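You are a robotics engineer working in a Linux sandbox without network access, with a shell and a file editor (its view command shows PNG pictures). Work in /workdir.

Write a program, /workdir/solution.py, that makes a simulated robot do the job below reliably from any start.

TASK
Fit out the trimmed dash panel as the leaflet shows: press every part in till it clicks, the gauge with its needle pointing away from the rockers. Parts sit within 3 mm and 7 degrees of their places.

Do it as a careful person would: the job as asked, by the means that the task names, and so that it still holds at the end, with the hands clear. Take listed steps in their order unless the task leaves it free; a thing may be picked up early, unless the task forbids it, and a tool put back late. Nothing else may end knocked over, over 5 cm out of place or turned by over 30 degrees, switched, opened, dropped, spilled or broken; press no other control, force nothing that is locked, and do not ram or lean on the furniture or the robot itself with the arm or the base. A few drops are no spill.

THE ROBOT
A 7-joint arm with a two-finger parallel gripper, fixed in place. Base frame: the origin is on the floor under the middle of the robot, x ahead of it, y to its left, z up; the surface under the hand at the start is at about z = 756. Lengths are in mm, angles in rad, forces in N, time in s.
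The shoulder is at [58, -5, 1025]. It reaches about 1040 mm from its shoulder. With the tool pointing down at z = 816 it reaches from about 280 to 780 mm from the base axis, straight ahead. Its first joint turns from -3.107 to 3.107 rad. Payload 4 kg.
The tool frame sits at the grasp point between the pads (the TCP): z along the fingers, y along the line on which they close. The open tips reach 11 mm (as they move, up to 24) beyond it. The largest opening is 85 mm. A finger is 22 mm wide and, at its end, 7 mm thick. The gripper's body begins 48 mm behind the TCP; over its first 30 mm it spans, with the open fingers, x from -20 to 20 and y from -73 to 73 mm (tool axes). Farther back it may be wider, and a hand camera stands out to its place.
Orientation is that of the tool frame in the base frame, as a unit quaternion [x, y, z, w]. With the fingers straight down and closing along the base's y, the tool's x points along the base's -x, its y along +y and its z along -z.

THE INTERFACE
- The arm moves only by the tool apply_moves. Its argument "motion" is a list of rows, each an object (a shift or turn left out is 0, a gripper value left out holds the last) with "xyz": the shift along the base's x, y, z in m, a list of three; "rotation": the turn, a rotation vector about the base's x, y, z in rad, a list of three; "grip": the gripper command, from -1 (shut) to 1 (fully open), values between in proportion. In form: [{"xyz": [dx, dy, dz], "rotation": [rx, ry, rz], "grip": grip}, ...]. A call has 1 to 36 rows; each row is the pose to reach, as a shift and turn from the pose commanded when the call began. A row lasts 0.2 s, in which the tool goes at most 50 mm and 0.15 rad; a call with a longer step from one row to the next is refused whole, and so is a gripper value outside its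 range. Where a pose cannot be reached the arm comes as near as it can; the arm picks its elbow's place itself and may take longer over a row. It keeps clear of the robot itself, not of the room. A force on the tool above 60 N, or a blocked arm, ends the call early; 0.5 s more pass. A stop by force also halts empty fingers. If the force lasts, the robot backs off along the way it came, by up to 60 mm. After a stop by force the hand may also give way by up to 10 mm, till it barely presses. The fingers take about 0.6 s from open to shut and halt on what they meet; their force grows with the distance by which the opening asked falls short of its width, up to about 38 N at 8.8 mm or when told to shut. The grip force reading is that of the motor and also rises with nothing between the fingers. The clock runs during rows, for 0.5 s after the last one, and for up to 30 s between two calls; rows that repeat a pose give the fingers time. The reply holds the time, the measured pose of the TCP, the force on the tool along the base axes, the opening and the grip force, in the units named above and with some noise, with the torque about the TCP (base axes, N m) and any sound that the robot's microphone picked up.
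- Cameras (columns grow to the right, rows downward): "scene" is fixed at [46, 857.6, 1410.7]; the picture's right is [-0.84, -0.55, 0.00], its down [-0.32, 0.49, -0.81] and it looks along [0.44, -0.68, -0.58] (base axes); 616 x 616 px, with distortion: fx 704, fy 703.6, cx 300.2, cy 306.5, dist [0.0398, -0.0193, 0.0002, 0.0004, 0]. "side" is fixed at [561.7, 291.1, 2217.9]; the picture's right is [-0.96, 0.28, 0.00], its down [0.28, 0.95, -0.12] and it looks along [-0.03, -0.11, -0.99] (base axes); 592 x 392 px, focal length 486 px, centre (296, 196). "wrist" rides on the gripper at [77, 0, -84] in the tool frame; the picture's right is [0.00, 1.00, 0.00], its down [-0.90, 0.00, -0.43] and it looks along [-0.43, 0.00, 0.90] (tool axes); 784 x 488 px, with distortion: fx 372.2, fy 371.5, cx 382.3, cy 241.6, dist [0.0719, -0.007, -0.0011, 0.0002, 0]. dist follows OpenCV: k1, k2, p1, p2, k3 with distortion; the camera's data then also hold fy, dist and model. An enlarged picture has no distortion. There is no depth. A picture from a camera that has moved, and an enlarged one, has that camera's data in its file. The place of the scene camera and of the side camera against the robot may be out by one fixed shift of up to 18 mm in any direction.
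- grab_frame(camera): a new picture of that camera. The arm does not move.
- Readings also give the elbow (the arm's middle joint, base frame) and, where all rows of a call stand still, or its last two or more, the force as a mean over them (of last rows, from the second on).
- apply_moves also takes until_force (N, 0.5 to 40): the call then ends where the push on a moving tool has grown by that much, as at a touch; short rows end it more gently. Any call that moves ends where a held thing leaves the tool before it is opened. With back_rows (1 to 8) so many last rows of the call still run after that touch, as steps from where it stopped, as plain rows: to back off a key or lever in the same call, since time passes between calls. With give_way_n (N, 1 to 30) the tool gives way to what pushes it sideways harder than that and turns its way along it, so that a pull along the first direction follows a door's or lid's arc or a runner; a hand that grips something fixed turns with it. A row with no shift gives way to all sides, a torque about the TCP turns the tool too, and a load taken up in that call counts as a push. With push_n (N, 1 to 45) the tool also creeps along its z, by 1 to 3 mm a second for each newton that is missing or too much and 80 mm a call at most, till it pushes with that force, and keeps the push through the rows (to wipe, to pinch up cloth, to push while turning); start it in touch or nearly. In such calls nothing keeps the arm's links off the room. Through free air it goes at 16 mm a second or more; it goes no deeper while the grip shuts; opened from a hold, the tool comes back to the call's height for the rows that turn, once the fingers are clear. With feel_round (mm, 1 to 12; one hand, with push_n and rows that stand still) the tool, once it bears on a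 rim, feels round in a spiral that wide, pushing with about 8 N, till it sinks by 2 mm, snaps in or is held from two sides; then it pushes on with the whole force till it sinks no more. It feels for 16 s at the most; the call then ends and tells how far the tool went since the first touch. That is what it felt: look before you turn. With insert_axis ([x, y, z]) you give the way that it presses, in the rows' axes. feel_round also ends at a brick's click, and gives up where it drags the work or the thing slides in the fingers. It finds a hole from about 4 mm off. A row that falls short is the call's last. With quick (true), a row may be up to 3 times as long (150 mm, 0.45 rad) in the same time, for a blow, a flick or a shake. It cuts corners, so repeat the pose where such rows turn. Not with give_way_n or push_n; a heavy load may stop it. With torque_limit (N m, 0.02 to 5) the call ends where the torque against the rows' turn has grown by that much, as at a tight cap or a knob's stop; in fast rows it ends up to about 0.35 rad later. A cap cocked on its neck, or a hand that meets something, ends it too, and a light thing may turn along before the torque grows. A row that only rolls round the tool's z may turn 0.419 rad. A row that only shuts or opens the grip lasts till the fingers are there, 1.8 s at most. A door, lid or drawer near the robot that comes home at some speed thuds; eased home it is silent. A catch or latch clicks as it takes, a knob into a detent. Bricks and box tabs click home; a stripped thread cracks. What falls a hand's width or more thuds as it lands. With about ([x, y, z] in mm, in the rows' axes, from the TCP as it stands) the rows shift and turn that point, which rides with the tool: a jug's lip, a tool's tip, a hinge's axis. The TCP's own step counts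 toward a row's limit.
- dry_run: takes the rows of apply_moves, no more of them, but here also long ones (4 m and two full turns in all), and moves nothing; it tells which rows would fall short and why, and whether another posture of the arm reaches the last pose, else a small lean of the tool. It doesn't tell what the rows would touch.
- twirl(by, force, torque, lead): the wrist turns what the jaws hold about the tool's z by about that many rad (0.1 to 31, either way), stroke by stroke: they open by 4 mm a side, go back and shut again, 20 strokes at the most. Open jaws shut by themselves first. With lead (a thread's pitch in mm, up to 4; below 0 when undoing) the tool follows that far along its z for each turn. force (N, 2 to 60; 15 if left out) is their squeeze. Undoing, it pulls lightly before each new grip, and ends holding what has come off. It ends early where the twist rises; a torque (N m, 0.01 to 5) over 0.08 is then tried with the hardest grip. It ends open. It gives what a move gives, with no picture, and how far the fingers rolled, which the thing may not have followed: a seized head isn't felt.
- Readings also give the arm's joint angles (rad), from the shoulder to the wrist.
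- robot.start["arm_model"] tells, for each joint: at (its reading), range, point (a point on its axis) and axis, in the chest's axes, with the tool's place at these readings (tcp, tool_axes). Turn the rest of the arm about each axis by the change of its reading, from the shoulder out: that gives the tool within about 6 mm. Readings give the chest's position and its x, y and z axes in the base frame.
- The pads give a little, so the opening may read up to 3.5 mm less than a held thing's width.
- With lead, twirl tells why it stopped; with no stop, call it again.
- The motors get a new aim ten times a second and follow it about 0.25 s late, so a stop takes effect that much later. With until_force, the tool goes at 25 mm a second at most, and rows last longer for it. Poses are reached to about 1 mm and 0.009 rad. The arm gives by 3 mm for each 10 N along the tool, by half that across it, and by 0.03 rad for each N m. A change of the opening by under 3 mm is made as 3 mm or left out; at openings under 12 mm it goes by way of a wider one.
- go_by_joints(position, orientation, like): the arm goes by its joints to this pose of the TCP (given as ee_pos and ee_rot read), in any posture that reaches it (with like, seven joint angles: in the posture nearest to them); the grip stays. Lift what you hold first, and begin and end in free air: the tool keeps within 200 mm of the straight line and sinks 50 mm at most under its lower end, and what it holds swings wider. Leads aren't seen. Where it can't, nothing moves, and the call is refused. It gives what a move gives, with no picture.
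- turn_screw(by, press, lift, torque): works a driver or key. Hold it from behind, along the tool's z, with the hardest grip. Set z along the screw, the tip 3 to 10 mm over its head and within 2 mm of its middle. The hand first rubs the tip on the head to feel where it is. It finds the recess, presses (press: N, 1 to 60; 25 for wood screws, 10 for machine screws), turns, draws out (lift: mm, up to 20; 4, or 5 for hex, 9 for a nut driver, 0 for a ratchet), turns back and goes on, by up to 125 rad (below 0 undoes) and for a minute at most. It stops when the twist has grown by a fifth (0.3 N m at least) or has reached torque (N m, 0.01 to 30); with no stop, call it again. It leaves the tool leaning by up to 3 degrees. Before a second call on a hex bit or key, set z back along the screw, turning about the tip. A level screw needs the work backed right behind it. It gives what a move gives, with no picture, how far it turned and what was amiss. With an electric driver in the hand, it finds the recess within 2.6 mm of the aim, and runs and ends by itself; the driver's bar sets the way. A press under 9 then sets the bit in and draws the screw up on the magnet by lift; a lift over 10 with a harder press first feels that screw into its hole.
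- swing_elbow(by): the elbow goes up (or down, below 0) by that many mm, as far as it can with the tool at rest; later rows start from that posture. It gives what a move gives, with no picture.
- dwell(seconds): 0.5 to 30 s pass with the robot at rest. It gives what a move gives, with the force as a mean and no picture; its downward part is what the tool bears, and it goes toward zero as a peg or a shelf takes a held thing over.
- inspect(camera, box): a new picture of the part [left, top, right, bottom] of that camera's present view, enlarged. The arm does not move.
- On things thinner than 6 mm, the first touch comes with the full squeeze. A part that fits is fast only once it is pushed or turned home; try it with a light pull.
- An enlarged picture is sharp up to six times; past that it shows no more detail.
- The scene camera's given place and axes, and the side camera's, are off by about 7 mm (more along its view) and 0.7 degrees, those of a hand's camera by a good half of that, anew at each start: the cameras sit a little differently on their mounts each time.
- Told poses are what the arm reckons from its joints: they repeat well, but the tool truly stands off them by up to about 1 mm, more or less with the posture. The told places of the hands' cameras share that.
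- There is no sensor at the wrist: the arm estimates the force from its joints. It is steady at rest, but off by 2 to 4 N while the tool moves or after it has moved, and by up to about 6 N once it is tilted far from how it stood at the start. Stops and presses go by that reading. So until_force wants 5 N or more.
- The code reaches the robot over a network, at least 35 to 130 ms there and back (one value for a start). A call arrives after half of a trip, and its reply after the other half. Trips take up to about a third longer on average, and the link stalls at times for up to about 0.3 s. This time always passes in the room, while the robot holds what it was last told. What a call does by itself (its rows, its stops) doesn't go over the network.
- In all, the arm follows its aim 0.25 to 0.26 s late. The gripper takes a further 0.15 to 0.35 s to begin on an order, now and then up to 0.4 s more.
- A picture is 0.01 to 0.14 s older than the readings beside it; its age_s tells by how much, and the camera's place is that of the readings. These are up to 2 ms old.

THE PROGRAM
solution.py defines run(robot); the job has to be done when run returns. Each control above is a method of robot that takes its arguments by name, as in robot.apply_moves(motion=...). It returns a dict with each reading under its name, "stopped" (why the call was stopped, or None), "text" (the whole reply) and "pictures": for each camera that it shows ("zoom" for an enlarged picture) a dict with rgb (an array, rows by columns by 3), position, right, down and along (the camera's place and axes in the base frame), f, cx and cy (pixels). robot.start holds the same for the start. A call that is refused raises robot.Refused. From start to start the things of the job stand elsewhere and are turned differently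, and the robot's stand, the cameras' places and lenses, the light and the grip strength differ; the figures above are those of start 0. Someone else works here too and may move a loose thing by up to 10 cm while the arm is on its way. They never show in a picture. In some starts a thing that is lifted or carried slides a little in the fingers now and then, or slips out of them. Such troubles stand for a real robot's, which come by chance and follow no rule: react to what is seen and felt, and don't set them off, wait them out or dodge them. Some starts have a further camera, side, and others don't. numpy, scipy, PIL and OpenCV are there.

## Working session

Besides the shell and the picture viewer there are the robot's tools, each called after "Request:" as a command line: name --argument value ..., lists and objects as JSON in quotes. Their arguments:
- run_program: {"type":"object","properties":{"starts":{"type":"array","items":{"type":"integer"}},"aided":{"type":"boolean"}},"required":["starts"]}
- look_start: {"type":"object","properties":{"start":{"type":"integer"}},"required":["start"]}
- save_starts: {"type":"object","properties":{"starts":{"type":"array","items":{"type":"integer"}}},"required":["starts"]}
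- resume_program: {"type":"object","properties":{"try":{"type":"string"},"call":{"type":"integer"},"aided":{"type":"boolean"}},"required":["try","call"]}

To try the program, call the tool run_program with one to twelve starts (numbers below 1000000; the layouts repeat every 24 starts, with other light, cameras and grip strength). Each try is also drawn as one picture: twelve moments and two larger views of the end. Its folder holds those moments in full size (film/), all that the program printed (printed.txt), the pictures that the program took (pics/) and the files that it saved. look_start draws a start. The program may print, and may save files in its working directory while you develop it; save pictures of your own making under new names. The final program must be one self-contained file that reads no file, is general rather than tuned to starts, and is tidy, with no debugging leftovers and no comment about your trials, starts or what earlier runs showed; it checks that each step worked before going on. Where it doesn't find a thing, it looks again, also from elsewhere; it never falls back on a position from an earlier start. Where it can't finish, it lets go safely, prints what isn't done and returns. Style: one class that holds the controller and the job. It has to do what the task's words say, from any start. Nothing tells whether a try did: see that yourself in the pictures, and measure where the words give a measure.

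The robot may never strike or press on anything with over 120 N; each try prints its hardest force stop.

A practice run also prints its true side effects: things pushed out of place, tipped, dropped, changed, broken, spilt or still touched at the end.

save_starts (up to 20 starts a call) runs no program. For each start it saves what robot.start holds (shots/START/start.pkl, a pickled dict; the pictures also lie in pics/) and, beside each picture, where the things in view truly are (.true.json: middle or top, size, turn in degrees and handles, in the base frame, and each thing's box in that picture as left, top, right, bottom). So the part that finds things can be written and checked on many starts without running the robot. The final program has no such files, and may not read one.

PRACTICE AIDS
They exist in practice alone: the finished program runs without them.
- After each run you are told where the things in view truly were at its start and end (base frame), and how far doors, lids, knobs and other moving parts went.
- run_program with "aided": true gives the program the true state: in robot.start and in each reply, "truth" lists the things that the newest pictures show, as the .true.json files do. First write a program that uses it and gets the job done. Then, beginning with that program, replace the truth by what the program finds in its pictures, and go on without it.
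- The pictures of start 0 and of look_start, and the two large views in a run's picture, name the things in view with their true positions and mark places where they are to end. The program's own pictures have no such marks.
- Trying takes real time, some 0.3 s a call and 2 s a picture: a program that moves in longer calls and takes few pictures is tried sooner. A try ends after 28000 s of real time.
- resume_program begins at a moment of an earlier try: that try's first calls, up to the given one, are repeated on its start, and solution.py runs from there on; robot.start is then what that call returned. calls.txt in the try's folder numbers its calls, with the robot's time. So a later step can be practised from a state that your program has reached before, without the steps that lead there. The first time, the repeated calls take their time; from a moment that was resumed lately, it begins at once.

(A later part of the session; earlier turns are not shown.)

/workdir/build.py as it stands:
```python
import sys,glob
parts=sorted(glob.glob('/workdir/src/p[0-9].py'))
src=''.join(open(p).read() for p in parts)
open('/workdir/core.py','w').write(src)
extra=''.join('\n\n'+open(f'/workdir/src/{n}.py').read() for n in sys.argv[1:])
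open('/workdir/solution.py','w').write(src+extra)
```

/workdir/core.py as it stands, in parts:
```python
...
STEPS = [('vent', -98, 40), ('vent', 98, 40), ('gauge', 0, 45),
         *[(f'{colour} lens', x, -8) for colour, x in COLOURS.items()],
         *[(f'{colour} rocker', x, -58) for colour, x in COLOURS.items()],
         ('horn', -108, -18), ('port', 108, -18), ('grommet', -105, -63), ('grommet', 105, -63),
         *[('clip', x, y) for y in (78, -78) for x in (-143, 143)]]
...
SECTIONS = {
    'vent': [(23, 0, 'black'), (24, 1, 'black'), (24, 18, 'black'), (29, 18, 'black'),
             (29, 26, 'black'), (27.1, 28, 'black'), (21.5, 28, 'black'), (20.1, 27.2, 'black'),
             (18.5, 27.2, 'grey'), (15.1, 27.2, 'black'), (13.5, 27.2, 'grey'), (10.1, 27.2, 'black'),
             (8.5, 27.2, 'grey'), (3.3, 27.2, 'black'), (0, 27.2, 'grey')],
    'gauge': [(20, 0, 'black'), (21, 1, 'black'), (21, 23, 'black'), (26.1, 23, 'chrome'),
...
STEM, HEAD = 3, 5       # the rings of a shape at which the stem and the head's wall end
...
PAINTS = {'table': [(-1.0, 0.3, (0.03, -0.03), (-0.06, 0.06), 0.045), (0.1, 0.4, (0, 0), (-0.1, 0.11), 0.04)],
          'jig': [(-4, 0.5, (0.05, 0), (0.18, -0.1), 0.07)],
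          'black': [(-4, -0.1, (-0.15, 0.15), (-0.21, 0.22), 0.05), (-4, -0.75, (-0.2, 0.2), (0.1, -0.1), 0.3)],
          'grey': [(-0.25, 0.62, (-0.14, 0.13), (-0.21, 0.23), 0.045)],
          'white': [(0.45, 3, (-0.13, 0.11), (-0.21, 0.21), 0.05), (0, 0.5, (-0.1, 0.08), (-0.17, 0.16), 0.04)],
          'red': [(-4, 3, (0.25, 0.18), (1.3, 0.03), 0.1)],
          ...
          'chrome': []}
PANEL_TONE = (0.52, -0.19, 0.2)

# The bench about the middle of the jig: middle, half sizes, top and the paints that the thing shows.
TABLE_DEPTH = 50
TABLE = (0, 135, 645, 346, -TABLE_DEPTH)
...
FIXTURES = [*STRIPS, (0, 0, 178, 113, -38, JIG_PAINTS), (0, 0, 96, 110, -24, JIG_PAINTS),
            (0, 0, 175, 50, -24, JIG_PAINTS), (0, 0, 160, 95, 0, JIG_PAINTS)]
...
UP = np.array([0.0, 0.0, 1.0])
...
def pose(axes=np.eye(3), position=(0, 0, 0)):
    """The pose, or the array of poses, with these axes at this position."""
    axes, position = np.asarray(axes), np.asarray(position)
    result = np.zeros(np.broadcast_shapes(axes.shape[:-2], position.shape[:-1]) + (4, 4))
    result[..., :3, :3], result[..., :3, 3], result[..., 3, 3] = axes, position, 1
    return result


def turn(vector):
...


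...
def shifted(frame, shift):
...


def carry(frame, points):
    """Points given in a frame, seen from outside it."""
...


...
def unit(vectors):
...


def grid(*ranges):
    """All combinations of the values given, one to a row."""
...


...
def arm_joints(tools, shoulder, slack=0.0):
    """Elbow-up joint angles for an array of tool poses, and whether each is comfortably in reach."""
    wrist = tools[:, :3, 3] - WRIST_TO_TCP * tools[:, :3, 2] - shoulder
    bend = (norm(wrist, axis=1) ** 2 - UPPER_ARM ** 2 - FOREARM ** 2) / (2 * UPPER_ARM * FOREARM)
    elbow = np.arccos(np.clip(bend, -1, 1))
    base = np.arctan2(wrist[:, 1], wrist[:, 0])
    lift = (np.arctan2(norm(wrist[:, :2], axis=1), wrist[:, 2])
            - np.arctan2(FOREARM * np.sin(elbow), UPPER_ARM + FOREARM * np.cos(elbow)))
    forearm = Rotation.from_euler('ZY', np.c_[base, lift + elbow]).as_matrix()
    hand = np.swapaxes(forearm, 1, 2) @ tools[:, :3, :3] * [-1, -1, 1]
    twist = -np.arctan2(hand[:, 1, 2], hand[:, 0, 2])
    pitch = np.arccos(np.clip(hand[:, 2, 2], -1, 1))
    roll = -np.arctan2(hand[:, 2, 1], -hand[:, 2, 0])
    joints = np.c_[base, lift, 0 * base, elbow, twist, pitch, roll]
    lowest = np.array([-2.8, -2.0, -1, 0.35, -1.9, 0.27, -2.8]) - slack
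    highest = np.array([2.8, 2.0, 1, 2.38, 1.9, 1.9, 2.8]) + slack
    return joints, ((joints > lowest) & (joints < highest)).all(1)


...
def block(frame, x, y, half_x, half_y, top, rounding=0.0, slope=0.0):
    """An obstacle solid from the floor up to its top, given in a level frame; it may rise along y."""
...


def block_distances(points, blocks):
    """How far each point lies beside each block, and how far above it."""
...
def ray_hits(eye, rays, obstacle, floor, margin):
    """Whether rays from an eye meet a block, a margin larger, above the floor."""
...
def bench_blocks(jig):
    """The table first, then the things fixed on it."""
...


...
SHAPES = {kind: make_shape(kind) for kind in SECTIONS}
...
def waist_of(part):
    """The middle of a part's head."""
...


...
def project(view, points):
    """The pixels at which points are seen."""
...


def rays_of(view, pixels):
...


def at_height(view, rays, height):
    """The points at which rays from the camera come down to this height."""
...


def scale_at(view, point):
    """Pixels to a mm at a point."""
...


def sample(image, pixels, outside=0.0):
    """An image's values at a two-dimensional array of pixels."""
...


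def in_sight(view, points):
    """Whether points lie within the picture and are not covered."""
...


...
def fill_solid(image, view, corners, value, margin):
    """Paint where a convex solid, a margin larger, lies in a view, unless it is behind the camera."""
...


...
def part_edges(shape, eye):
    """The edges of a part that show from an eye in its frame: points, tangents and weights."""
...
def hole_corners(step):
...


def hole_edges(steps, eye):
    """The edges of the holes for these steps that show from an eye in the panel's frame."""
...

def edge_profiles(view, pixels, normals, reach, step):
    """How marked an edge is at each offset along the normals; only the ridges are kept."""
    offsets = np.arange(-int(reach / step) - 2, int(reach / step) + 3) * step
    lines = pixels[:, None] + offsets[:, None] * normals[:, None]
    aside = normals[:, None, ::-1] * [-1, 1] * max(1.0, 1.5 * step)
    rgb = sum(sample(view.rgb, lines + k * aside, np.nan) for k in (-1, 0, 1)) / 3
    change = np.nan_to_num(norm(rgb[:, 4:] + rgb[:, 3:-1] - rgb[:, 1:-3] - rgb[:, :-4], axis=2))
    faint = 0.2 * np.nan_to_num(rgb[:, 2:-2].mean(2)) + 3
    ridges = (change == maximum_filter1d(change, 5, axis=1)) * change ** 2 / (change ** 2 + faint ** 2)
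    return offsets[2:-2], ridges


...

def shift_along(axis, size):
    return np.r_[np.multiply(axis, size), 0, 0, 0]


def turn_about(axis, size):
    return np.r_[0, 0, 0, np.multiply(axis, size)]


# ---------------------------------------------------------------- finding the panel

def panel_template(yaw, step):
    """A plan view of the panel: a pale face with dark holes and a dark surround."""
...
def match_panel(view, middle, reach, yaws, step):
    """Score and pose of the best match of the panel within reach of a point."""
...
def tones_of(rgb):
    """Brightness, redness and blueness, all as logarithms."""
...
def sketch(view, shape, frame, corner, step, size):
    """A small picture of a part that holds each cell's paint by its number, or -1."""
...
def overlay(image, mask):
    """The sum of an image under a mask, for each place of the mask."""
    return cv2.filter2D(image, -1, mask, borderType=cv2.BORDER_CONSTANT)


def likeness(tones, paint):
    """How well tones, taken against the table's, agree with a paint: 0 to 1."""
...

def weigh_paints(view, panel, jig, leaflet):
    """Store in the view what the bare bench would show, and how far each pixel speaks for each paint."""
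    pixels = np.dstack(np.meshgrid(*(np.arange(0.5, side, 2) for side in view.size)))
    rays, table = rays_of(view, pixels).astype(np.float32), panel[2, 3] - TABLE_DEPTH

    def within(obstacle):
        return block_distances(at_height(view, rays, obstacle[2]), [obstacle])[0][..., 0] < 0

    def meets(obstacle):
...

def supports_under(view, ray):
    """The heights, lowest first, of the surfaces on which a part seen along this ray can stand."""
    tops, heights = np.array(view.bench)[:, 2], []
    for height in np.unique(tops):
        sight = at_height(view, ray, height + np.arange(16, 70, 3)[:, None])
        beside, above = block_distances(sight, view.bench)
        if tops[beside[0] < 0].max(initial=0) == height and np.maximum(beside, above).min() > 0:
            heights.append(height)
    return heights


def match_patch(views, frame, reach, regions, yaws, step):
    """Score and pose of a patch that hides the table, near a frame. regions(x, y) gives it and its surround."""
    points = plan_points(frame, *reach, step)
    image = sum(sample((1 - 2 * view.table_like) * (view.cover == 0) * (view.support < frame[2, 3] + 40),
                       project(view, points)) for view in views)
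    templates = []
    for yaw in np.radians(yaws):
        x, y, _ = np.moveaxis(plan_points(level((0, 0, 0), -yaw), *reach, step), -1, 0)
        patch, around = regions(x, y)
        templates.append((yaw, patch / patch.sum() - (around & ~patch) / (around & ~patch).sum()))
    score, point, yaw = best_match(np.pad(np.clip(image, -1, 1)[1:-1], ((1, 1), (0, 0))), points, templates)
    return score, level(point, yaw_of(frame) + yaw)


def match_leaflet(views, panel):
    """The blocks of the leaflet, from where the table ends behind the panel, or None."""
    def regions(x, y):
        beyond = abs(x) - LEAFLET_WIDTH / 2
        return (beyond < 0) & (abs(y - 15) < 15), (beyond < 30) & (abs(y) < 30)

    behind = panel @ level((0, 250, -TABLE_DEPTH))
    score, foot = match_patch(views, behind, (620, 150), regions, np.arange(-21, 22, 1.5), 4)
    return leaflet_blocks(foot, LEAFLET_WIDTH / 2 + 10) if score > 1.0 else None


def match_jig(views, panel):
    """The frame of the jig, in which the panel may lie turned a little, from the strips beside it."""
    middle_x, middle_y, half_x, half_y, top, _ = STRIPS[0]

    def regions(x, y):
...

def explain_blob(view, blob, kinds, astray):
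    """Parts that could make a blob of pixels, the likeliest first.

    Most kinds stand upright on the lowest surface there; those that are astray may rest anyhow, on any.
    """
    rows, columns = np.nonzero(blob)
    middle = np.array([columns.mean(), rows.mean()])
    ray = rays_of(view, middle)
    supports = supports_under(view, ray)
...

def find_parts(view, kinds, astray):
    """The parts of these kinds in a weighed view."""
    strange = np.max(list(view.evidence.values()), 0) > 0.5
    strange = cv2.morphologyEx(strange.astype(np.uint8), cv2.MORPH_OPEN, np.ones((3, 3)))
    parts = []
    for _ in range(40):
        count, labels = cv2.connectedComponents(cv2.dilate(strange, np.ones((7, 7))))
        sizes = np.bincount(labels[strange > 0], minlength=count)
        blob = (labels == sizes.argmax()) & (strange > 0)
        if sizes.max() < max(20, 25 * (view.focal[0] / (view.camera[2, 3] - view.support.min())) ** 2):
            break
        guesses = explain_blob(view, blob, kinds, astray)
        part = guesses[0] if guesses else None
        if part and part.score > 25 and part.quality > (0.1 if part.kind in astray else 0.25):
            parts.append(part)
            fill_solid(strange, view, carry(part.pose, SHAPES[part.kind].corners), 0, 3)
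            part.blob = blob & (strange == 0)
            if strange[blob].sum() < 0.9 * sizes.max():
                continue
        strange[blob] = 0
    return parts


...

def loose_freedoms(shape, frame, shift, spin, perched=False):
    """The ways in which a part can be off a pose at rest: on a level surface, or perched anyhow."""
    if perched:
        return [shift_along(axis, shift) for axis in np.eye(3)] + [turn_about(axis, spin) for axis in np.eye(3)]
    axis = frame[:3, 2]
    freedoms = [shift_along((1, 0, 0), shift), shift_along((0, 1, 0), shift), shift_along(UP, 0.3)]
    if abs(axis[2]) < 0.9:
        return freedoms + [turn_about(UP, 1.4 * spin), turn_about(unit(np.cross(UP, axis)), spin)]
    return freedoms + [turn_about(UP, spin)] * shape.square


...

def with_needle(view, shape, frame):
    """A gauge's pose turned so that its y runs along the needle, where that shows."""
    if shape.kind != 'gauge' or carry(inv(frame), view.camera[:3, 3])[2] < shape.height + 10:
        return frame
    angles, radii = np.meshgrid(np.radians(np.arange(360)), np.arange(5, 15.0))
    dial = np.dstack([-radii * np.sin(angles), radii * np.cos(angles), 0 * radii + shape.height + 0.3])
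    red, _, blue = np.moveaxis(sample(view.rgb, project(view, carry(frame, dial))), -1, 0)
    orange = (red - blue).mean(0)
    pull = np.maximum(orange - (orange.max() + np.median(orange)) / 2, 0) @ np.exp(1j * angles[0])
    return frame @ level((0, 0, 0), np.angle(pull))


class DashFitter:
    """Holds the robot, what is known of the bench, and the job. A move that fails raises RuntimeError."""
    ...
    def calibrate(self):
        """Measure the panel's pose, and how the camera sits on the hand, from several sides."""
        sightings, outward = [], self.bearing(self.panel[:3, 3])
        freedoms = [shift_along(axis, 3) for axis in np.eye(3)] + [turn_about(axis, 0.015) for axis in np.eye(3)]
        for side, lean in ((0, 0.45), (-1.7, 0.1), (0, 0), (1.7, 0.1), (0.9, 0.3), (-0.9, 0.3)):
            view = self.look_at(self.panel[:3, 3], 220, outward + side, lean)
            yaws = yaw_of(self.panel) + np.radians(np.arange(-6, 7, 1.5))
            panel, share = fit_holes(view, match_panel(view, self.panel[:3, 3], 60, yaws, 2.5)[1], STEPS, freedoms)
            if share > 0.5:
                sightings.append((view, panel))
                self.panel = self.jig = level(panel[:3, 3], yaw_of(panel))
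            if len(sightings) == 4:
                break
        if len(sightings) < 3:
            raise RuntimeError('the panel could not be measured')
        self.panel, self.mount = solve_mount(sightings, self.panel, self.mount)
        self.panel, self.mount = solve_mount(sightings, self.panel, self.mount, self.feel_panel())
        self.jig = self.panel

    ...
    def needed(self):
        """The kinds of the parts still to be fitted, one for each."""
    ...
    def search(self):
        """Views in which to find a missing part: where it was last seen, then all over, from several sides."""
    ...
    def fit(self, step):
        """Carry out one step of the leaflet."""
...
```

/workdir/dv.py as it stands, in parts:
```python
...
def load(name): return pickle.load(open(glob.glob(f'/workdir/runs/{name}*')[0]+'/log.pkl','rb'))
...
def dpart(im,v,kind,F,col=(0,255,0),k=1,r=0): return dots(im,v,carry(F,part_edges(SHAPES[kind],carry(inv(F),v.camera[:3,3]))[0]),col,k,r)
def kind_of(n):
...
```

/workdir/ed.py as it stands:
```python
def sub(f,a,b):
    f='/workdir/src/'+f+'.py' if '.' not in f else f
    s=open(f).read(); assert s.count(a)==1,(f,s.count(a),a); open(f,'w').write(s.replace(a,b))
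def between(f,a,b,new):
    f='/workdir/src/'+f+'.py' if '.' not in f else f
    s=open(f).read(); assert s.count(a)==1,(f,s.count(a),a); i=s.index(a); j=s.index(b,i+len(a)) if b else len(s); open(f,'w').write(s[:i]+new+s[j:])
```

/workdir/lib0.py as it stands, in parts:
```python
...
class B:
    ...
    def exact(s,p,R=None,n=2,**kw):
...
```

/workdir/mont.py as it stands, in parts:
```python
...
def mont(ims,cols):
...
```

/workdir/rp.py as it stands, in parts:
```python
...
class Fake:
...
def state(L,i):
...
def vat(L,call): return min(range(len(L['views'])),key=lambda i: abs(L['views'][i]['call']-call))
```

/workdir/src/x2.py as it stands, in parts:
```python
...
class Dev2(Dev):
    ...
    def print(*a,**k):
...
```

```bash
cd /workdir && cat > q7.py <<'EOF'
from rp import *
import os
for d in sorted(glob.glob('runs/*_start*')):
    if d[5:8]<sys.argv[1] or not os.path.exists(d+'/log.pkl'): continue
    L=pickle.load(open(d+'/log.pkl','rb')); f=DashFitter(Fake(L))
    R=[r for n,kw,r in L['log'] if not isinstance(r,str) and 'joint angles' in r][1:]
    J=np.array([r['joint angles'] for r in R]); T=np.array([pose(Rotation.from_quat(r['ee_rot']).as_matrix(),r['ee_pos']) for r in R]); M=arm_joints(T,f.shoulder)[0]
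    print(d[5:],'r %.0f'%norm((L['panel'][:3,3]-f.shoulder)[:2]),'min',J.min(0),'max',J.max(0),'model lift min %.2f'%M[:,1].min(),'elbow z',min(r['elbow'][2] for r in R))
EOF
python q7.py 012
```

```text
012_start1 r 506 min [-0.31  0.06 -0.6   0.38 -0.46  0.32 -1.65] max [1.54 1.26 0.61 2.2  0.42 1.53 1.64] model lift min 0.05 elbow z 1153.0
012_start2 r 454 min [ 0.04  0.1  -0.95  0.59 -0.39  0.26 -1.71] max [1.62 1.24 0.73 2.31 0.69 1.36 2.12] model lift min 0.10 elbow z 1164.9
012_start3 r 503 min [ 0.08  0.19 -0.26  0.51 -0.34  0.33 -1.54] max [1.68 1.31 0.86 2.23 0.2  1.47 1.67] model lift min 0.20 elbow z 1134.0
012_start4 r 495 min [-0.62  0.07 -0.48  0.43 -0.29  0.31 -1.71] max [1.01 1.28 0.48 2.13 0.29 1.42 1.64] model lift min 0.07 elbow z 1142.0
012_start5 r 405 min [-2.1  -0.03 -1.01  0.47 -0.56  0.41 -1.99] max [0.02 1.26 0.48 2.36 0.79 1.37 1.89] model lift min -0.03 elbow z 1154.0
012_start6 r 457 min [-0.15  0.08 -0.35  0.55 -0.4   0.27 -1.89] max [1.59 1.22 0.62 2.35 0.33 1.41 1.75] model lift min 0.08 elbow z 1167.0
012_start7 r 503 min [-0.01 -0.11 -0.45  0.46 -0.3   0.3  -1.78] max [2.21 1.44 1.04 2.25 0.37 1.42 1.64] model lift min -0.11 elbow z 1075.9
012_start8 r 506 min [-0.11  0.06 -0.62  0.43 -0.57  0.33 -1.87] max [1.51 1.46 0.67 2.07 0.51 1.5  1.56] model lift min 0.05 elbow z 1069.1
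013_start0 r 524 min [-0.39  0.03 -0.35  0.46 -0.56  0.3  -2.31] max [1.17 1.27 0.66 2.3  0.31 1.43 1.66] model lift min 0.04 elbow z 1147.9
013_start2 r 454 min [-0.62  0.1  -1.42  0.36 -1.4   0.12 -2.62] max [2.52 1.52 1.61 2.4  1.03 1.9  3.02] model lift min 0.10 elbow z 1041.1
013_start3 r 503 min [-0.65  0.04 -0.71  0.45 -0.57  0.32 -1.56] max [2.18 1.31 1.04 2.24 0.32 1.46 1.9 ] model lift min 0.05 elbow z 1130.9
013_start4 r 495 min [-0.61  0.06 -0.55  0.45 -0.31  0.3  -1.76] max [1.1  1.28 0.59 2.27 0.59 1.39 1.9 ] model lift min 0.05 elbow z 1145.9
013_start6 r 457 min [-0.22  0.08 -0.59  0.48 -0.53  0.27 -1.79] max [2.21 1.26 0.77 2.34 0.52 1.44 1.82] model lift min 0.05 elbow z 1151.9
014_start10 r 466 min [-0.55  0.04 -0.81  0.36 -0.39  0.28 -1.67] max [1.29 1.44 0.48 2.21 0.44 1.54 1.59] model lift min 0.05 elbow z 1083.2
014_start9 r 488 min [-2.04  0.13 -1.57  0.37 -0.86  0.07 -2.83] max [1.15 1.61 1.24 2.23 1.29 1.96 1.97] model lift min 0.05 elbow z 1016.0
016_start10 r 466 min [-0.91  0.06 -1.15  0.35 -0.51  0.14 -2.14] max [2.17 1.58 0.78 2.33 0.56 1.87 1.83] model lift min 0.05 elbow z 1025.8
016_start9 r 488 min [-1.21 -0.23 -1.02  0.35 -0.5   0.09 -2.14] max [1.34 1.54 1.05 2.22 0.86 1.8  2.1 ] model lift min -0.20 elbow z 1043.9
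017_start11 r 465 min [-0.74  0.09 -1.44  0.41 -0.89  0.03 -2.64] max [2.04 1.7  1.15 2.36 1.21 1.79 2.05] model lift min 0.05 elbow z 977.9
017_start12 r 556 min [-0.58 -0.05 -1.42  0.37 -0.42  0.02 -2.1 ] max [1.71 1.49 0.87 2.12 0.87 1.78 1.83] model lift min -0.06 elbow z 1063.0
017_start13 r 511 min [-0.89  0.04 -1.64  0.41 -0.93  0.22 -2.71] max [2.55 1.67 1.49 2.3  1.37 2.03 2.5 ] model lift min 0.05 elbow z 976.0
017_start14 r 504 min [-0.16  0.04 -0.71  0.42 -0.61  0.06 -1.58] max [2.27 1.27 0.79 2.23 0.65 1.51 1.62] model lift min 0.04 elbow z 1149.0
018_start12 r 556 min [-0.46 -0.05 -1.01  0.36 -0.48  0.02 -1.91] max [1.71 1.57 0.94 2.04 0.78 1.78 1.84] model lift min -0.06 elbow z 1033.0
018_start14 r 504 min [-0.82 -0.3  -1.82  0.35 -0.55  0.32 -2.74] max [1.67 1.61 0.56 2.23 1.2  1.74 2.19] model lift min -0.17 elbow z 1012.9
018_start15 r 560 min [-0.13 -0.01 -0.89  0.36 -0.84  0.16 -1.99] max [2.24 1.37 1.16 1.96 0.77 1.73 2.11] model lift min -0.03 elbow z 1101.8
018_start16 r 556 min [-1.62 -0.02 -0.74  0.37 -1.21  0.11 -1.9 ] max [1.5  1.45 1.26 2.16 0.24 1.99 2.5 ] model lift min -0.01 elbow z 1069.0
018_start17 r 526 min [-1.32 -0.05 -1.23  0.35 -0.4   0.22 -2.2 ] max [2.06 1.44 1.1  2.13 1.11 1.84 1.78] model lift min -0.05 elbow z 1084.1
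018_start18 r 460 min [-0.49 -1.78 -0.25  0.45 -0.87  0.3  -3.06] max [3.07 1.26 2.62 2.22 1.54 1.81 1.86] model lift min -0.19 elbow z 943.9
```

```bash
cd /workdir && mkdir -p bak && cp -r src bak/src_018 && cat > e2.py <<'EOF'
from ed import *
# ---- several views in the edge fitter
between('p2',"def edge_profiles(","def shift_along(",'''def edge_normals(view, frame, edges, freedoms, pivot, shows):
    """For the edges that show in a view: pixels, normals, weights and how each freedom moves them.

    A normal is as long as the tolerance of the fit, which is also the unit of the movement.
    """
    points, tangents, weights = edges(carry(inv(frame), view.camera[:3, 3]))
    points, tangents = carry(frame, points), tangents @ frame[:3, :3].T
    seen = shows(view, points)
    points, tangents, weights = points[seen], tangents[seen], weights[seen]
    if len(points) < 12:
        return None
    pixels, tolerance = project(view, points), max(0.8, 0.22 * scale_at(view, points.mean(0)))
    normals = unit(project(view, points + 0.1 * tangents) - pixels)[:, ::-1] * [-1, 1]
    moves = freedoms[:, None, :3] + np.cross(freedoms[:, None, 3:], points - carry(frame, pivot))
    slopes = 100 * ((project(view, points + moves / 100) - pixels) * normals).sum(2).T
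    return SimpleNamespace(view=view, pixels=pixels, normals=normals * tolerance, weights=weights,
                           slopes=slopes / tolerance)


def edge_ridges(edges, count):
    """How marked an edge is at count steps either way along the normals; only the ridges are kept."""
    normals = edges.normals[:, None]
    lines = edges.pixels[:, None] + EDGE_STEP * np.arange(-count - 2, count + 3)[:, None] * normals
    aside = normals[..., ::-1] * [-1, 1] * max(1 / norm(normals[0]), 1.5 * EDGE_STEP)
    rgb = sum(sample(edges.view.rgb, lines + k * aside, np.nan) for k in (-1, 0, 1)) / 3
    change = np.nan_to_num(norm(rgb[:, 4:] + rgb[:, 3:-1] - rgb[:, 1:-3] - rgb[:, :-4], axis=2))
    faint = 0.2 * np.nan_to_num(rgb[:, 2:-2].mean(2)) + 3
    return (change == maximum_filter1d(change, 5, axis=1)) * change ** 2 / (change ** 2 + faint ** 2)


def search_edges(offsets, ridges, weights, slopes, settled):
    """The change within the freedoms that lays the most edges on ridges: a narrowing random search."""
    random = np.random.default_rng(0)
    rows = np.arange(len(ridges))
    tries = random.normal(0, 1.2, (3000, slopes.shape[1])) - settled
    tries[0] = 0
    for width, spread in ((2.5, 0.25), (1.5, 0.08), (1.0, 0)):
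        bell = np.exp(-0.5 * ((offsets[:, None] - offsets) / width) ** 2)
        near = np.minimum(ridges @ bell, maximum_filter1d(ridges, 1 + 2 * int(1.5 * width / EDGE_STEP), axis=1))
        index = np.round((tries @ slopes.T - offsets[0]) / EDGE_STEP).astype(int)
        scores = near[rows, index.clip(0, len(offsets) - 1)] @ weights
        best = tries[np.argsort(0.006 * ((tries + settled) ** 2).sum(1) - scores)[:80]]
        tries = np.r_[best, np.repeat(best, 20, 0) + random.normal(0, spread, (1600, best.shape[1]))]
    return best[0]


def fit_edges(views, frame, edges, freedoms, pivot=(0, 0, 0), shows=in_sight):
    """Move a model till its edges lie on the pictures'; returns its pose and the share that does.

    edges(eye) gives the model's edges. Each freedom is a shift and a turn about the pivot, in base
    axes and as large as is likely.
    """
    start, freedoms = frame, np.array(freedoms, float)
    middle = carry(frame, pivot)
    settled, share = np.zeros(len(freedoms)), 0.0
    for stage in range(4):
        shown = list(filter(None, (edge_normals(view, frame, edges, freedoms, pivot, shows) for view in views)))
        if not shown:
            return start, 0.0
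        weights = np.concatenate([some.weights for some in shown])
        weights, slopes = weights / weights.sum(), np.concatenate([some.slopes for some in shown])
        count = int((5 + (3, 1, 0, 0)[stage] * norm(slopes, axis=1).max()) / EDGE_STEP)
        offsets = EDGE_STEP * np.arange(-count, count + 1)
        ridges = np.concatenate([edge_ridges(some, count) for some in shown])
        change = search_edges(offsets, ridges, weights, slopes, settled) if stage < 2 else 0 * settled
        for _ in range(8):
            pull = ridges * np.exp(-0.5 * (offsets - (slopes @ change)[:, None]) ** 2)
            found = pull @ offsets / (pull.sum(1) + 1e-9)
            trust = 25 * weights * np.minimum(pull.sum(1), 1)
            change = np.linalg.solve(slopes.T * trust @ slopes + np.eye(len(change)),
                                     slopes.T @ (trust * found) - settled)
        settled, share = settled + change, weights @ np.minimum(pull.sum(1), 1)
        move = settled @ freedoms
        frame = pose(turn(move[3:]), middle + move[:3]) @ shifted(start, -middle)
    return frame, share


def fit_part(views, shape, frame, freedoms, shows=in_sight):
    return fit_edges(views, frame, lambda eye: part_edges(shape, eye), freedoms, shape.waist, shows)


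def fit_holes(view, panel, steps, freedoms):
    return fit_edges([view], panel, lambda eye: hole_edges(steps, eye), freedoms)


''')
sub('p2',"""def turn_about(axis, size):
    return np.r_[0, 0, 0, np.multiply(axis, size)]
""","""def turn_about(axis, size):
    return np.r_[0, 0, 0, np.multiply(axis, size)]


def all_freedoms(shift, spin):
    return [shift_along(axis, shift) for axis in np.eye(3)] + [turn_about(axis, spin) for axis in np.eye(3)]
""")
sub('p1',"PANEL_TONE = (0.52, -0.19, 0.2)\n","PANEL_TONE = (0.52, -0.19, 0.2)\nEDGE_STEP = 0.55        # between the samples across an edge, in tolerances of a fit\n")
sub('p1',"np.array([-2.8, -2.0, -1,","np.array([-2.8, 0.22, -1,")
sub('p5',"""        freedoms = [shift_along(axis, 3) for axis in np.eye(3)] + [turn_about(axis, 0.015) for axis in np.eye(3)]
""","")
sub('p5',"""            panel, share = fit_holes(view, match_panel(view, self.panel[:3, 3], 60, yaws, 2.5)[1], STEPS, freedoms)
""","""            _, panel = match_panel(view, self.panel[:3, 3], 60, yaws, 2.5)
            panel, share = fit_holes(view, panel, STEPS, all_freedoms(3, 0.015))
""")
EOF
python e2.py; grep -n "fit_part(" src/p[3-6].py; cat ev.py | head -40
```

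```text
src/p3.py:241:        frame, guess.share = fit_part(view, shape, guess.pose, loose_freedoms(shape, guess.pose, 2, 0.12))
src/p3.py:249:        frame, share = fit_part(view, shape, fit.pose, freedoms)
src/p6.py:105:        frame, share = fit_part(view, shape, part.pose, freedoms)
src/p6.py:251:            fitted, share = fit_part(view, shape, shifted(frame, -slide * UP), freedoms, between_pads)
src/p6.py:335:        frame, share = fit_part(view, shape, shifted(seat, UP), freedoms)
from lg import *
def events(L):
    prev={}; out=[]
    for i,(n,kw,r) in enumerate(L['log']):
        if isinstance(r,str) or 'ee_pos' not in r: continue
        cur={}
        for t in r.get('truth',[]): cur.setdefault(t['name'],[]).append(t)
        tool=np.array(r['ee_pos'])
        for name,ts in cur.items():
            if name in prev and len(prev[name][0])==len(ts):
                for a,b in zip(prev[name][0],ts):
                    pa,pb=np.array(a['centre']),np.array(b['centre'])
                    inhand=norm(pb-tool)<45 and r['gripper_width']>5 and r['grip_force']>10
                    if not inhand and (norm(pa-pb)>4 or abs(a['tilt']-b['tilt'])>10):
                        out.append(f"  #{prev[name][1]+1}->{i+1} {name} {pa} t{a['tilt']} y{a['yaw']:.0f} -> {pb} t{b['tilt']} y{b['yaw']:.0f} d{norm((pa-pb)[:2]):.0f} tool {tool} w{r['gripper_width']} {r.get('heard','')}")
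            prev[name]=(ts,i)
    return out
if __name__=='__main__':
    for d in sorted(glob.glob(f'runs/{sys.argv[1]}*')):
        print(d); print('\n'.join(events(pickle.load(open(d+'/log.pkl','rb')))[:14]))
```

```bash
cd /workdir && cat > e2.py <<'EOF'
from ed import *
between('p3',"def weigh_paints(","def match_patch(",'''def map_backdrop(view, panel, jig, leaflet, seated):
    """What the bare bench would show: a number for each pixel, and for each number a height and paints."""
    pixels = np.dstack(np.meshgrid(*(np.arange(0.5, side, 2) for side in view.size)))
    rays, face = rays_of(view, pixels).astype(np.float32), panel[2, 3]
    table = face - TABLE_DEPTH

    def within(obstacle):
        return block_distances(at_height(view, rays, obstacle[2]), [obstacle])[0][..., 0] < 0

    def meets(obstacle):
        return ray_hits(view.camera[:3, 3], rays, obstacle, table, 2.5)

    layers = [(True, table, ('table', 'black', 'grey')), (within(block(jig, *TABLE)), table, ('table',))]
    layers += [(meets(obstacle), table, tuple(PAINTS)) for obstacle in leaflet]
    layers += [(meets(block(jig, *row[:5])), face + row[4], row[5]) for row in FIXTURES]
    layers += [(within(block(panel, 0, 0, 140, 75, 0, 17)), face, ('grey',))]
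    numbers, surfaces = np.zeros(rays.shape[:2], np.uint8), []
    for region, *surface in layers:
        numbers[region] = len(surfaces)
        surfaces.append(surface)
    numbers = cv2.resize(numbers, view.size.tolist(), interpolation=cv2.INTER_NEAREST)
    solids = [(carry(panel, hole_corners(step)), ('table', 'jig', 'black', 'grey')) for step in STEPS]
    for part in seated:
        shape = SHAPES[part.kind]
        solids.append((carry(part.pose, shape.rings[STEM:]), (*shape.paints, *SEATED_PAINTS.get(part.kind, ()))))
    for corners, paints in solids:
        fill_solid(numbers, view, corners, len(surfaces), 1.5)
        surfaces.append((face, paints))
    return numbers, surfaces


def weigh_paints(view, panel, jig, leaflet, seated=()):
    """Store in the view how far each pixel agrees with the bare bench, and speaks for each paint."""
    numbers, surfaces = map_backdrop(view, panel, jig, leaflet, seated)
    tones, free = tones_of(cv2.GaussianBlur(view.rgb, (0, 0), 0.7)), view.cover == 0
    on_table, on_face = (free & np.array([paints == (paint,) for _, paints in surfaces])[numbers]
                         for paint in ('table', 'grey'))
    if on_table.sum() > 0.3 * on_face.sum():
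        tones -= np.median(tones[on_table], 0)
    elif on_face.any():
        tones -= np.median(tones[on_face], 0) - PANEL_TONE
    likes = {paint: likeness(tones, paint) for paint in PAINTS}
    view.bare = np.max([like * np.array([paint in paints for _, paints in surfaces])[numbers]
                        for paint, like in likes.items()], 0)
    if on_face.any():
        # Shade on the panel is soft, so what is much darker than its surroundings lies on it.
        light = np.where(on_face, tones[..., 0], np.median(tones[on_face, 0]))
        width = 2 * min(int(30 * scale_at(view, panel[:3, 3])), 100) + 1
        around = cv2.medianBlur(np.clip(100 * light + 100, 0, 255).astype(np.uint8), width) / 100 - 1
        view.bare[on_face] *= np.clip((light - around + 0.42) / 0.12, 0, 1)[on_face]
    view.evidence = {paint: free * (like - view.bare - 0.3 * (1 - np.maximum(like, view.bare)))
                     for paint, like in likes.items() if paint not in ('table', 'jig', 'chrome')}
    view.support = np.array([height for height, _ in surfaces], np.float32)[numbers]
    view.table_like, view.bench = likes['table'], bench_blocks(jig)


''')
sub('p1',"PANEL_TONE =","""SEATED_PAINTS = {kind: ('grey', 'white', 'black', 'table') for kind in SECTIONS
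                 if any(row[2] == 'chrome' for row in SECTIONS[kind])}
PANEL_TONE =""")
between('p3',"def explain_blob(","def find_parts(",'''def supports_under(view, ray):
    """The heights, of the table and of the panel, at which a part seen along this ray may stand."""
    table, panel = view.bench[0], view.bench[-1]
    sight = at_height(view, ray, table[2] + np.arange(16, 70, 3)[:, None])
    open_sight = np.maximum(*block_distances(sight, view.bench)).min() > 0
    near_panel = block_distances(sight[-1], [panel])[0][0] < 25
    return [table[2]] * int(open_sight) + [panel[2]] * int(near_panel or not open_sight)


def cut_patch(view, point, radius, cell):
    """The evidence in a weighed view within a radius of a point, in cells of about this width."""
    scale = scale_at(view, point)
    step = max(1.0, cell * scale)
    offsets = step * np.arange(-int(radius * scale / step), int(radius * scale / step) + 1)
    pixels = project(view, point) + np.dstack(np.meshgrid(offsets, offsets))
    return SimpleNamespace(view=view, step=step, pixels=pixels, cell_area=(step / scale) ** 2,
                           evidence={paint: sample(image, pixels) for paint, image in view.evidence.items()})


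def paint_scores(patch, shape, frame):
    """For each cell, the area that speaks for a part that looks like this with its waist there.

    Also returns the sketch of the part.
    """
    waist, radius = carry(frame, shape.waist), norm(shape.corners - shape.waist, axis=1).max()
    reach = int((1.35 * radius + 3) * scale_at(patch.view, waist) / patch.step)
    corner = project(patch.view, waist) - reach * patch.step
    image = sketch(patch.view, shape, frame, corner, patch.step, 2 * reach + 1)
    told = [(number, paint) for number, paint in enumerate(PAINTS) if paint in patch.evidence and paint in shape.paints]
    return patch.cell_area * sum(overlay(patch.evidence[paint], image == number) for number, paint in told), image


def explain_blob(view, blob, kinds, astray):
    """Parts that could make a blob of pixels, the likeliest first.

    Most kinds stand upright on the lowest surface there; those that are astray may rest anyhow, on any.
    """
    rows, columns = np.nonzero(blob)
    ray = rays_of(view, (columns.mean(), rows.mean()))
    supports = supports_under(view, ray)
    middle = at_height(view, ray, supports[0] + 18)
    patch = cut_patch(view, middle, max(np.ptp(rows), np.ptp(columns)) / 2 / scale_at(view, middle) + 30, 1.2)
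    free = (sample(view.cover, patch.pixels, 255) == 0).astype(np.float32)
    near = cv2.dilate(sample(blob.astype(np.uint8), patch.pixels), np.ones((9, 9))) > 0
    shown = {paint for paint, image in patch.evidence.items() if np.sum(image[near] > 0.4) * patch.cell_area > 12}

    def match(shape, rest, support):
        frame = shifted(rest, (*at_height(view, ray, support + 18)[:2], support))
        scores, image = paint_scores(patch, shape, frame)
        best = np.unravel_index((near * scores).argmax(), scores.shape)
        told = (image >= 0) & (image != list(PAINTS).index('chrome'))
        seen, waist = overlay(free, told)[best], carry(frame, shape.waist)
        odds = 0.93 ** (int(rest[2, 2] < 0.9) + int(support > supports[0]))
        return SimpleNamespace(
            kind=shape.kind, support=support, stray=odds < 1, score=scores[best] * odds,
            quality=scores[best] / patch.cell_area / max(seen, 1), seen=seen / max(told.sum(), 1),
            pose=shifted(frame, at_height(view, rays_of(view, patch.pixels[best]), waist[2]) - waist))

    guesses = []
    for kind in kinds:
        shape = SHAPES[kind]
        for rest in rest_poses(shape, kind in astray):
            if shape.paints[-2] in shown or rest[2, 2] < -0.9 and shown & set(shape.paints[:HEAD]):
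                guesses += [match(shape, rest, support) for support in supports[:None if kind in astray else 1]]
    return sorted(guesses, key=lambda guess: -guess.score)


''')
sub('p3',"return cv2.filter2D(image, -1, mask, borderType","return cv2.filter2D(image, -1, mask.astype(np.float32), borderType")
between('p3',"def loose_freedoms(","def with_needle(",'''def upright_freedoms(shape, shift, spin):
    """The ways in which a part that stands on a level surface can be off."""
    shifts = [shift_along((1, 0, 0), shift), shift_along((0, 1, 0), shift), shift_along(UP, 0.3)]
    return shifts + [turn_about(UP, spin)] * shape.square


def settle(view, shape, frame, support):
    """An upright part's pose slid along the line of sight till it stands on its support."""
    sight = carry(frame, shape.waist) - view.camera[:3, 3]
    return shifted(frame, sight * (support - frame[2, 3]) / sight[2])


def measure_upright(view, blob, kinds):
    """Of the upright parts that could make a blob, the one whose edges fit best, with its pose made exact."""
    guesses, fits = explain_blob(view, blob, kinds, ()), []
    for guess in guesses:
        shape = SHAPES[guess.kind]
        if guess.score >= 0.6 * guesses[0].score and sum(fit.kind == guess.kind for fit in fits) < 2:
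            frame, guess.share = fit_part([view], shape, guess.pose, upright_freedoms(shape, 2, 0.12))
            guess.pose = with_needle(view, shape, settle(view, shape, frame, guess.support))
            fits.append(guess)
    return max(fits, key=lambda fit: fit.share + 0.5 * fit.score / guesses[0].score, default=None)


def all_turns(shape):
    """Axes spread evenly over all the ways in which a part can be turned."""
    return [turn(heading * UP) @ turn([0, tilt, 0]) @ turn(spin * UP)
            for tilt in np.linspace(0, np.pi, 9)
            for heading in np.linspace(0, 2 * np.pi, max(1, round(16 * np.sin(tilt))), endpoint=False)
            for spin in (np.radians(np.arange(0, 180, 30)) if shape.square else [0.0])]


def guess_poses(views, shape, place):
    """Scores and poses, the best first, that a part near a place could have by its paints in several views."""
    table, offsets = views[0].bench[0][2], np.arange(-54, 55, 3)
    points = grid(place[0] + offsets, place[1] + offsets, table + np.arange(6, 95, 3))
    patches = [cut_patch(view, place, 110, 1.6) for view in views]
    cells = [np.round((project(patch.view, points) - patch.pixels[0, 0]) / patch.step).astype(int)
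             .clip(0, len(patch.pixels) - 1) @ [1, len(patch.pixels)] for patch in patches]
    strange = [np.max(list(patch.evidence.values()), 0).clip(0, 1) * patch.cell_area for patch in patches]
    nearness, guesses = 1 - 0.003 * norm((points - place)[:, :2], axis=1), []
    for axes in all_turns(shape):
        frame, total = pose(axes, place - axes @ shape.waist), 0
        for patch, cell, unexplained in zip(patches, cells, strange):
            scores, image = paint_scores(patch, shape, frame)
            around = (cv2.dilate(image, np.ones((5, 5))) >= 0) & (image < 0)
            total = total + (scores - 0.5 * overlay(unexplained, around)).ravel()[cell]
        total = total * nearness * (points[:, 2] + ((shape.corners - shape.waist) @ axes[2]).min() > table - 5)
        guesses.append((total.max(), shifted(frame, points[total.argmax()] - place)))
    return sorted(guesses, key=lambda guess: -guess[0])


def past_panel(view, points):
    """Whether points are in sight in a weighed view, with the panel not in the way."""
    panel = view.bench[-1]
    crossings = at_height(view, points - view.camera[:3, 3], panel[2])
    hidden = (points[:, 2] < panel[2] - 5) & (block_distances(crossings, [panel])[0][:, 0] < 0)
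    return in_sight(view, points) & ~hidden


def measure_stray(views, kind, place):
    """The pose of a part that may rest anyhow near a place, from several weighed views."""
    shape = SHAPES[kind]
    guesses = guess_poses(views, shape, place)
    found = carry(guesses[0][1], shape.waist)
    if norm(found - place) > 20:
        guesses = guess_poses(views, shape, found)
    fits = []
    for score, frame in guesses[:16]:
        frame, share = fit_part(views, shape, frame, all_freedoms(2, 0.14), past_panel)
        fits.append((share + 0.5 * score / max(guesses[0][0], 1), score, frame))
    _, score, frame = max(fits, key=lambda fit: fit[0])
    frame, share = fit_part(views, shape, frame, all_freedoms(1, 0.07), past_panel)
    return SimpleNamespace(kind=kind, pose=with_needle(views[-1], shape, frame), share=share, stray=True,
                           support=carry(frame, shape.corners)[:, 2].min(), score=score / len(views),
                           seen=1.0, quality=1.0)


''')
sub('p6',"fit_part(view, shape, shifted(frame, -slide","fit_part([view], shape, shifted(frame, -slide")
sub('p6',"fit_part(view, shape, shifted(seat, UP)","fit_part([view], shape, shifted(seat, UP)")
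EOF
python e2.py; python build.py dev x2 x3; cat > q8.py <<'EOF'
from rp import *
CASES=[('016_start9',(90,92,94)),('018_start14',(59,61,63)),('018_start15',(108,112,114)),('017_start12',(226,232,234)),('018_start18',(93,101,103,105)),('016_start10',(218,220,222)),('017_start13',(289,291,293)),('018_start14',(402,430,424)),('013_start2',(311,323,355)),('018_start12',(175,177,179))]
if len(sys.argv)>1: CASES=[CASES[int(k)] for k in sys.argv[1].split(',')]
ims=[]
for run,cs in CASES:
    L=load(run); ii=[vat(L,c) for c in cs]; f=state(L,ii[0]); kind=f.needed()[0]; vs=[V(L['views'][i]) for i in ii]
    for v in vs: weigh_paints(v,f.panel,f.jig,f.leaflet,f.seated)
    ps=[p for v in vs[:1] for p in find_parts(v,sorted(set(f.needed())),[kind]) if p.kind==kind]
    Ts=[t for i in ii for t in L['views'][i]['truth'] if kind_of(t['name'])==kind and not any(norm(p.pose[:2,3]-t['centre'][:2])<4 for p in f.seated)]
    T=min(Ts,key=lambda t:norm(project(vs[0],np.array(t['centre'],float))-(382,190))) if Ts else None
    if ps: place=waist_of(min(ps,key=lambda p:norm(project(vs[0],waist_of(p))-(382,190)) if T is None else norm(waist_of(p)-T['centre'])))
    else: place=np.array(T['centre'])+(15,-20,10.) if T else np.array([749,366,760.])
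    t=time.time(); m=measure_stray(vs,kind,place); cen=carry(m.pose,UP*SHAPES[kind].height/2)
    print(run,[L['views'][i]['call'] for i in ii],kind,'cands',[(round(float(p.quality),2),round(float(p.score)),round(p.support)) for p in ps],'off %.0f'%norm(place-waist_of(m)),'share %.2f score %.0f'%(m.share,m.score),'err',cen-T['centre'] if T else cen,'tilt %.0f'%np.degrees(np.arccos(m.pose[2,2])),T and T['tilt'],'%.1fs'%(time.time()-t))
    for v in vs[:3]:
        c=project(v,waist_of(m)); im=dpart(bgr(v,2),v,kind,m.pose,k=2); ims.append(cv2.getRectSubPix(im,(250,250),tuple((2*c).tolist())))
cv2.imwrite('tmp/a.png',mont(ims,6))
EOF
python q8.py
```

```text
016_start9 [90, 92, 94] vent cands [(0.55, 1204, 790), (0.3, 506, 790)] off 12 share 0.46 score 1078 err [ 3.79 -1.19  4.66] tilt 153 18 5.5s
018_start14 [59, 61, 63] vent cands [(0.85, 1963, 740), (0.58, 1014, 740)] off 19 share 0.41 score 1997 err [ 0.13  0.93 -3.78] tilt 155 26 4.7s
018_start15 [108, 112, 114] gauge cands [] off 29 share 0.36 score 123 err [ -2.82   1.76 -13.9 ] tilt 18 0 3.4s
017_start12 [226, 232, 234] green rocker cands [(0.68, 813, 790)] off 1 share 0.73 score 748 err [581.37 243.76 799.51] tilt 82 None 7.8s
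018_start18 [93, 101, 103, 105] gauge cands [(0.29, 375, 739), (0.38, 751, 789), (0.25, 397, 789)] off 132 share 0.26 score 68 err [ -48.31 -107.84  -41.27] tilt 86 0 5.7s
016_start10 [218, 220, 223] green lens cands [(0.72, 148, 791)] off 1 share 0.61 score 102 err [-0.09  0.54  1.7 ] tilt 2 0 3.0s
017_start13 [288, 290, 292] horn cands [(0.6, 310, 789)] off 3 share 0.64 score 258 err [ 1.14 -0.83 -2.63] tilt 65 66 2.8s
018_start14 [402, 430, 424] red rocker cands [(0.31, 251, 740)] off 7 share 0.76 score 308 err [-0.25  0.05 -0.3 ] tilt 145 146 7.4s
013_start2 [311, 323, 355] grommet cands [(0.57, 307, 740)] off 7 share 0.45 score 381 err [-0.93  0.47  1.43] tilt 132 71 2.3s
018_start12 [174, 176, 178] yellow lens cands [(0.53, 85, 740), (0.18, 31, 740)] off 7 share 0.58 score 87 err [252.1   -6.1  -16.37] tilt 78 77 2.5s
```

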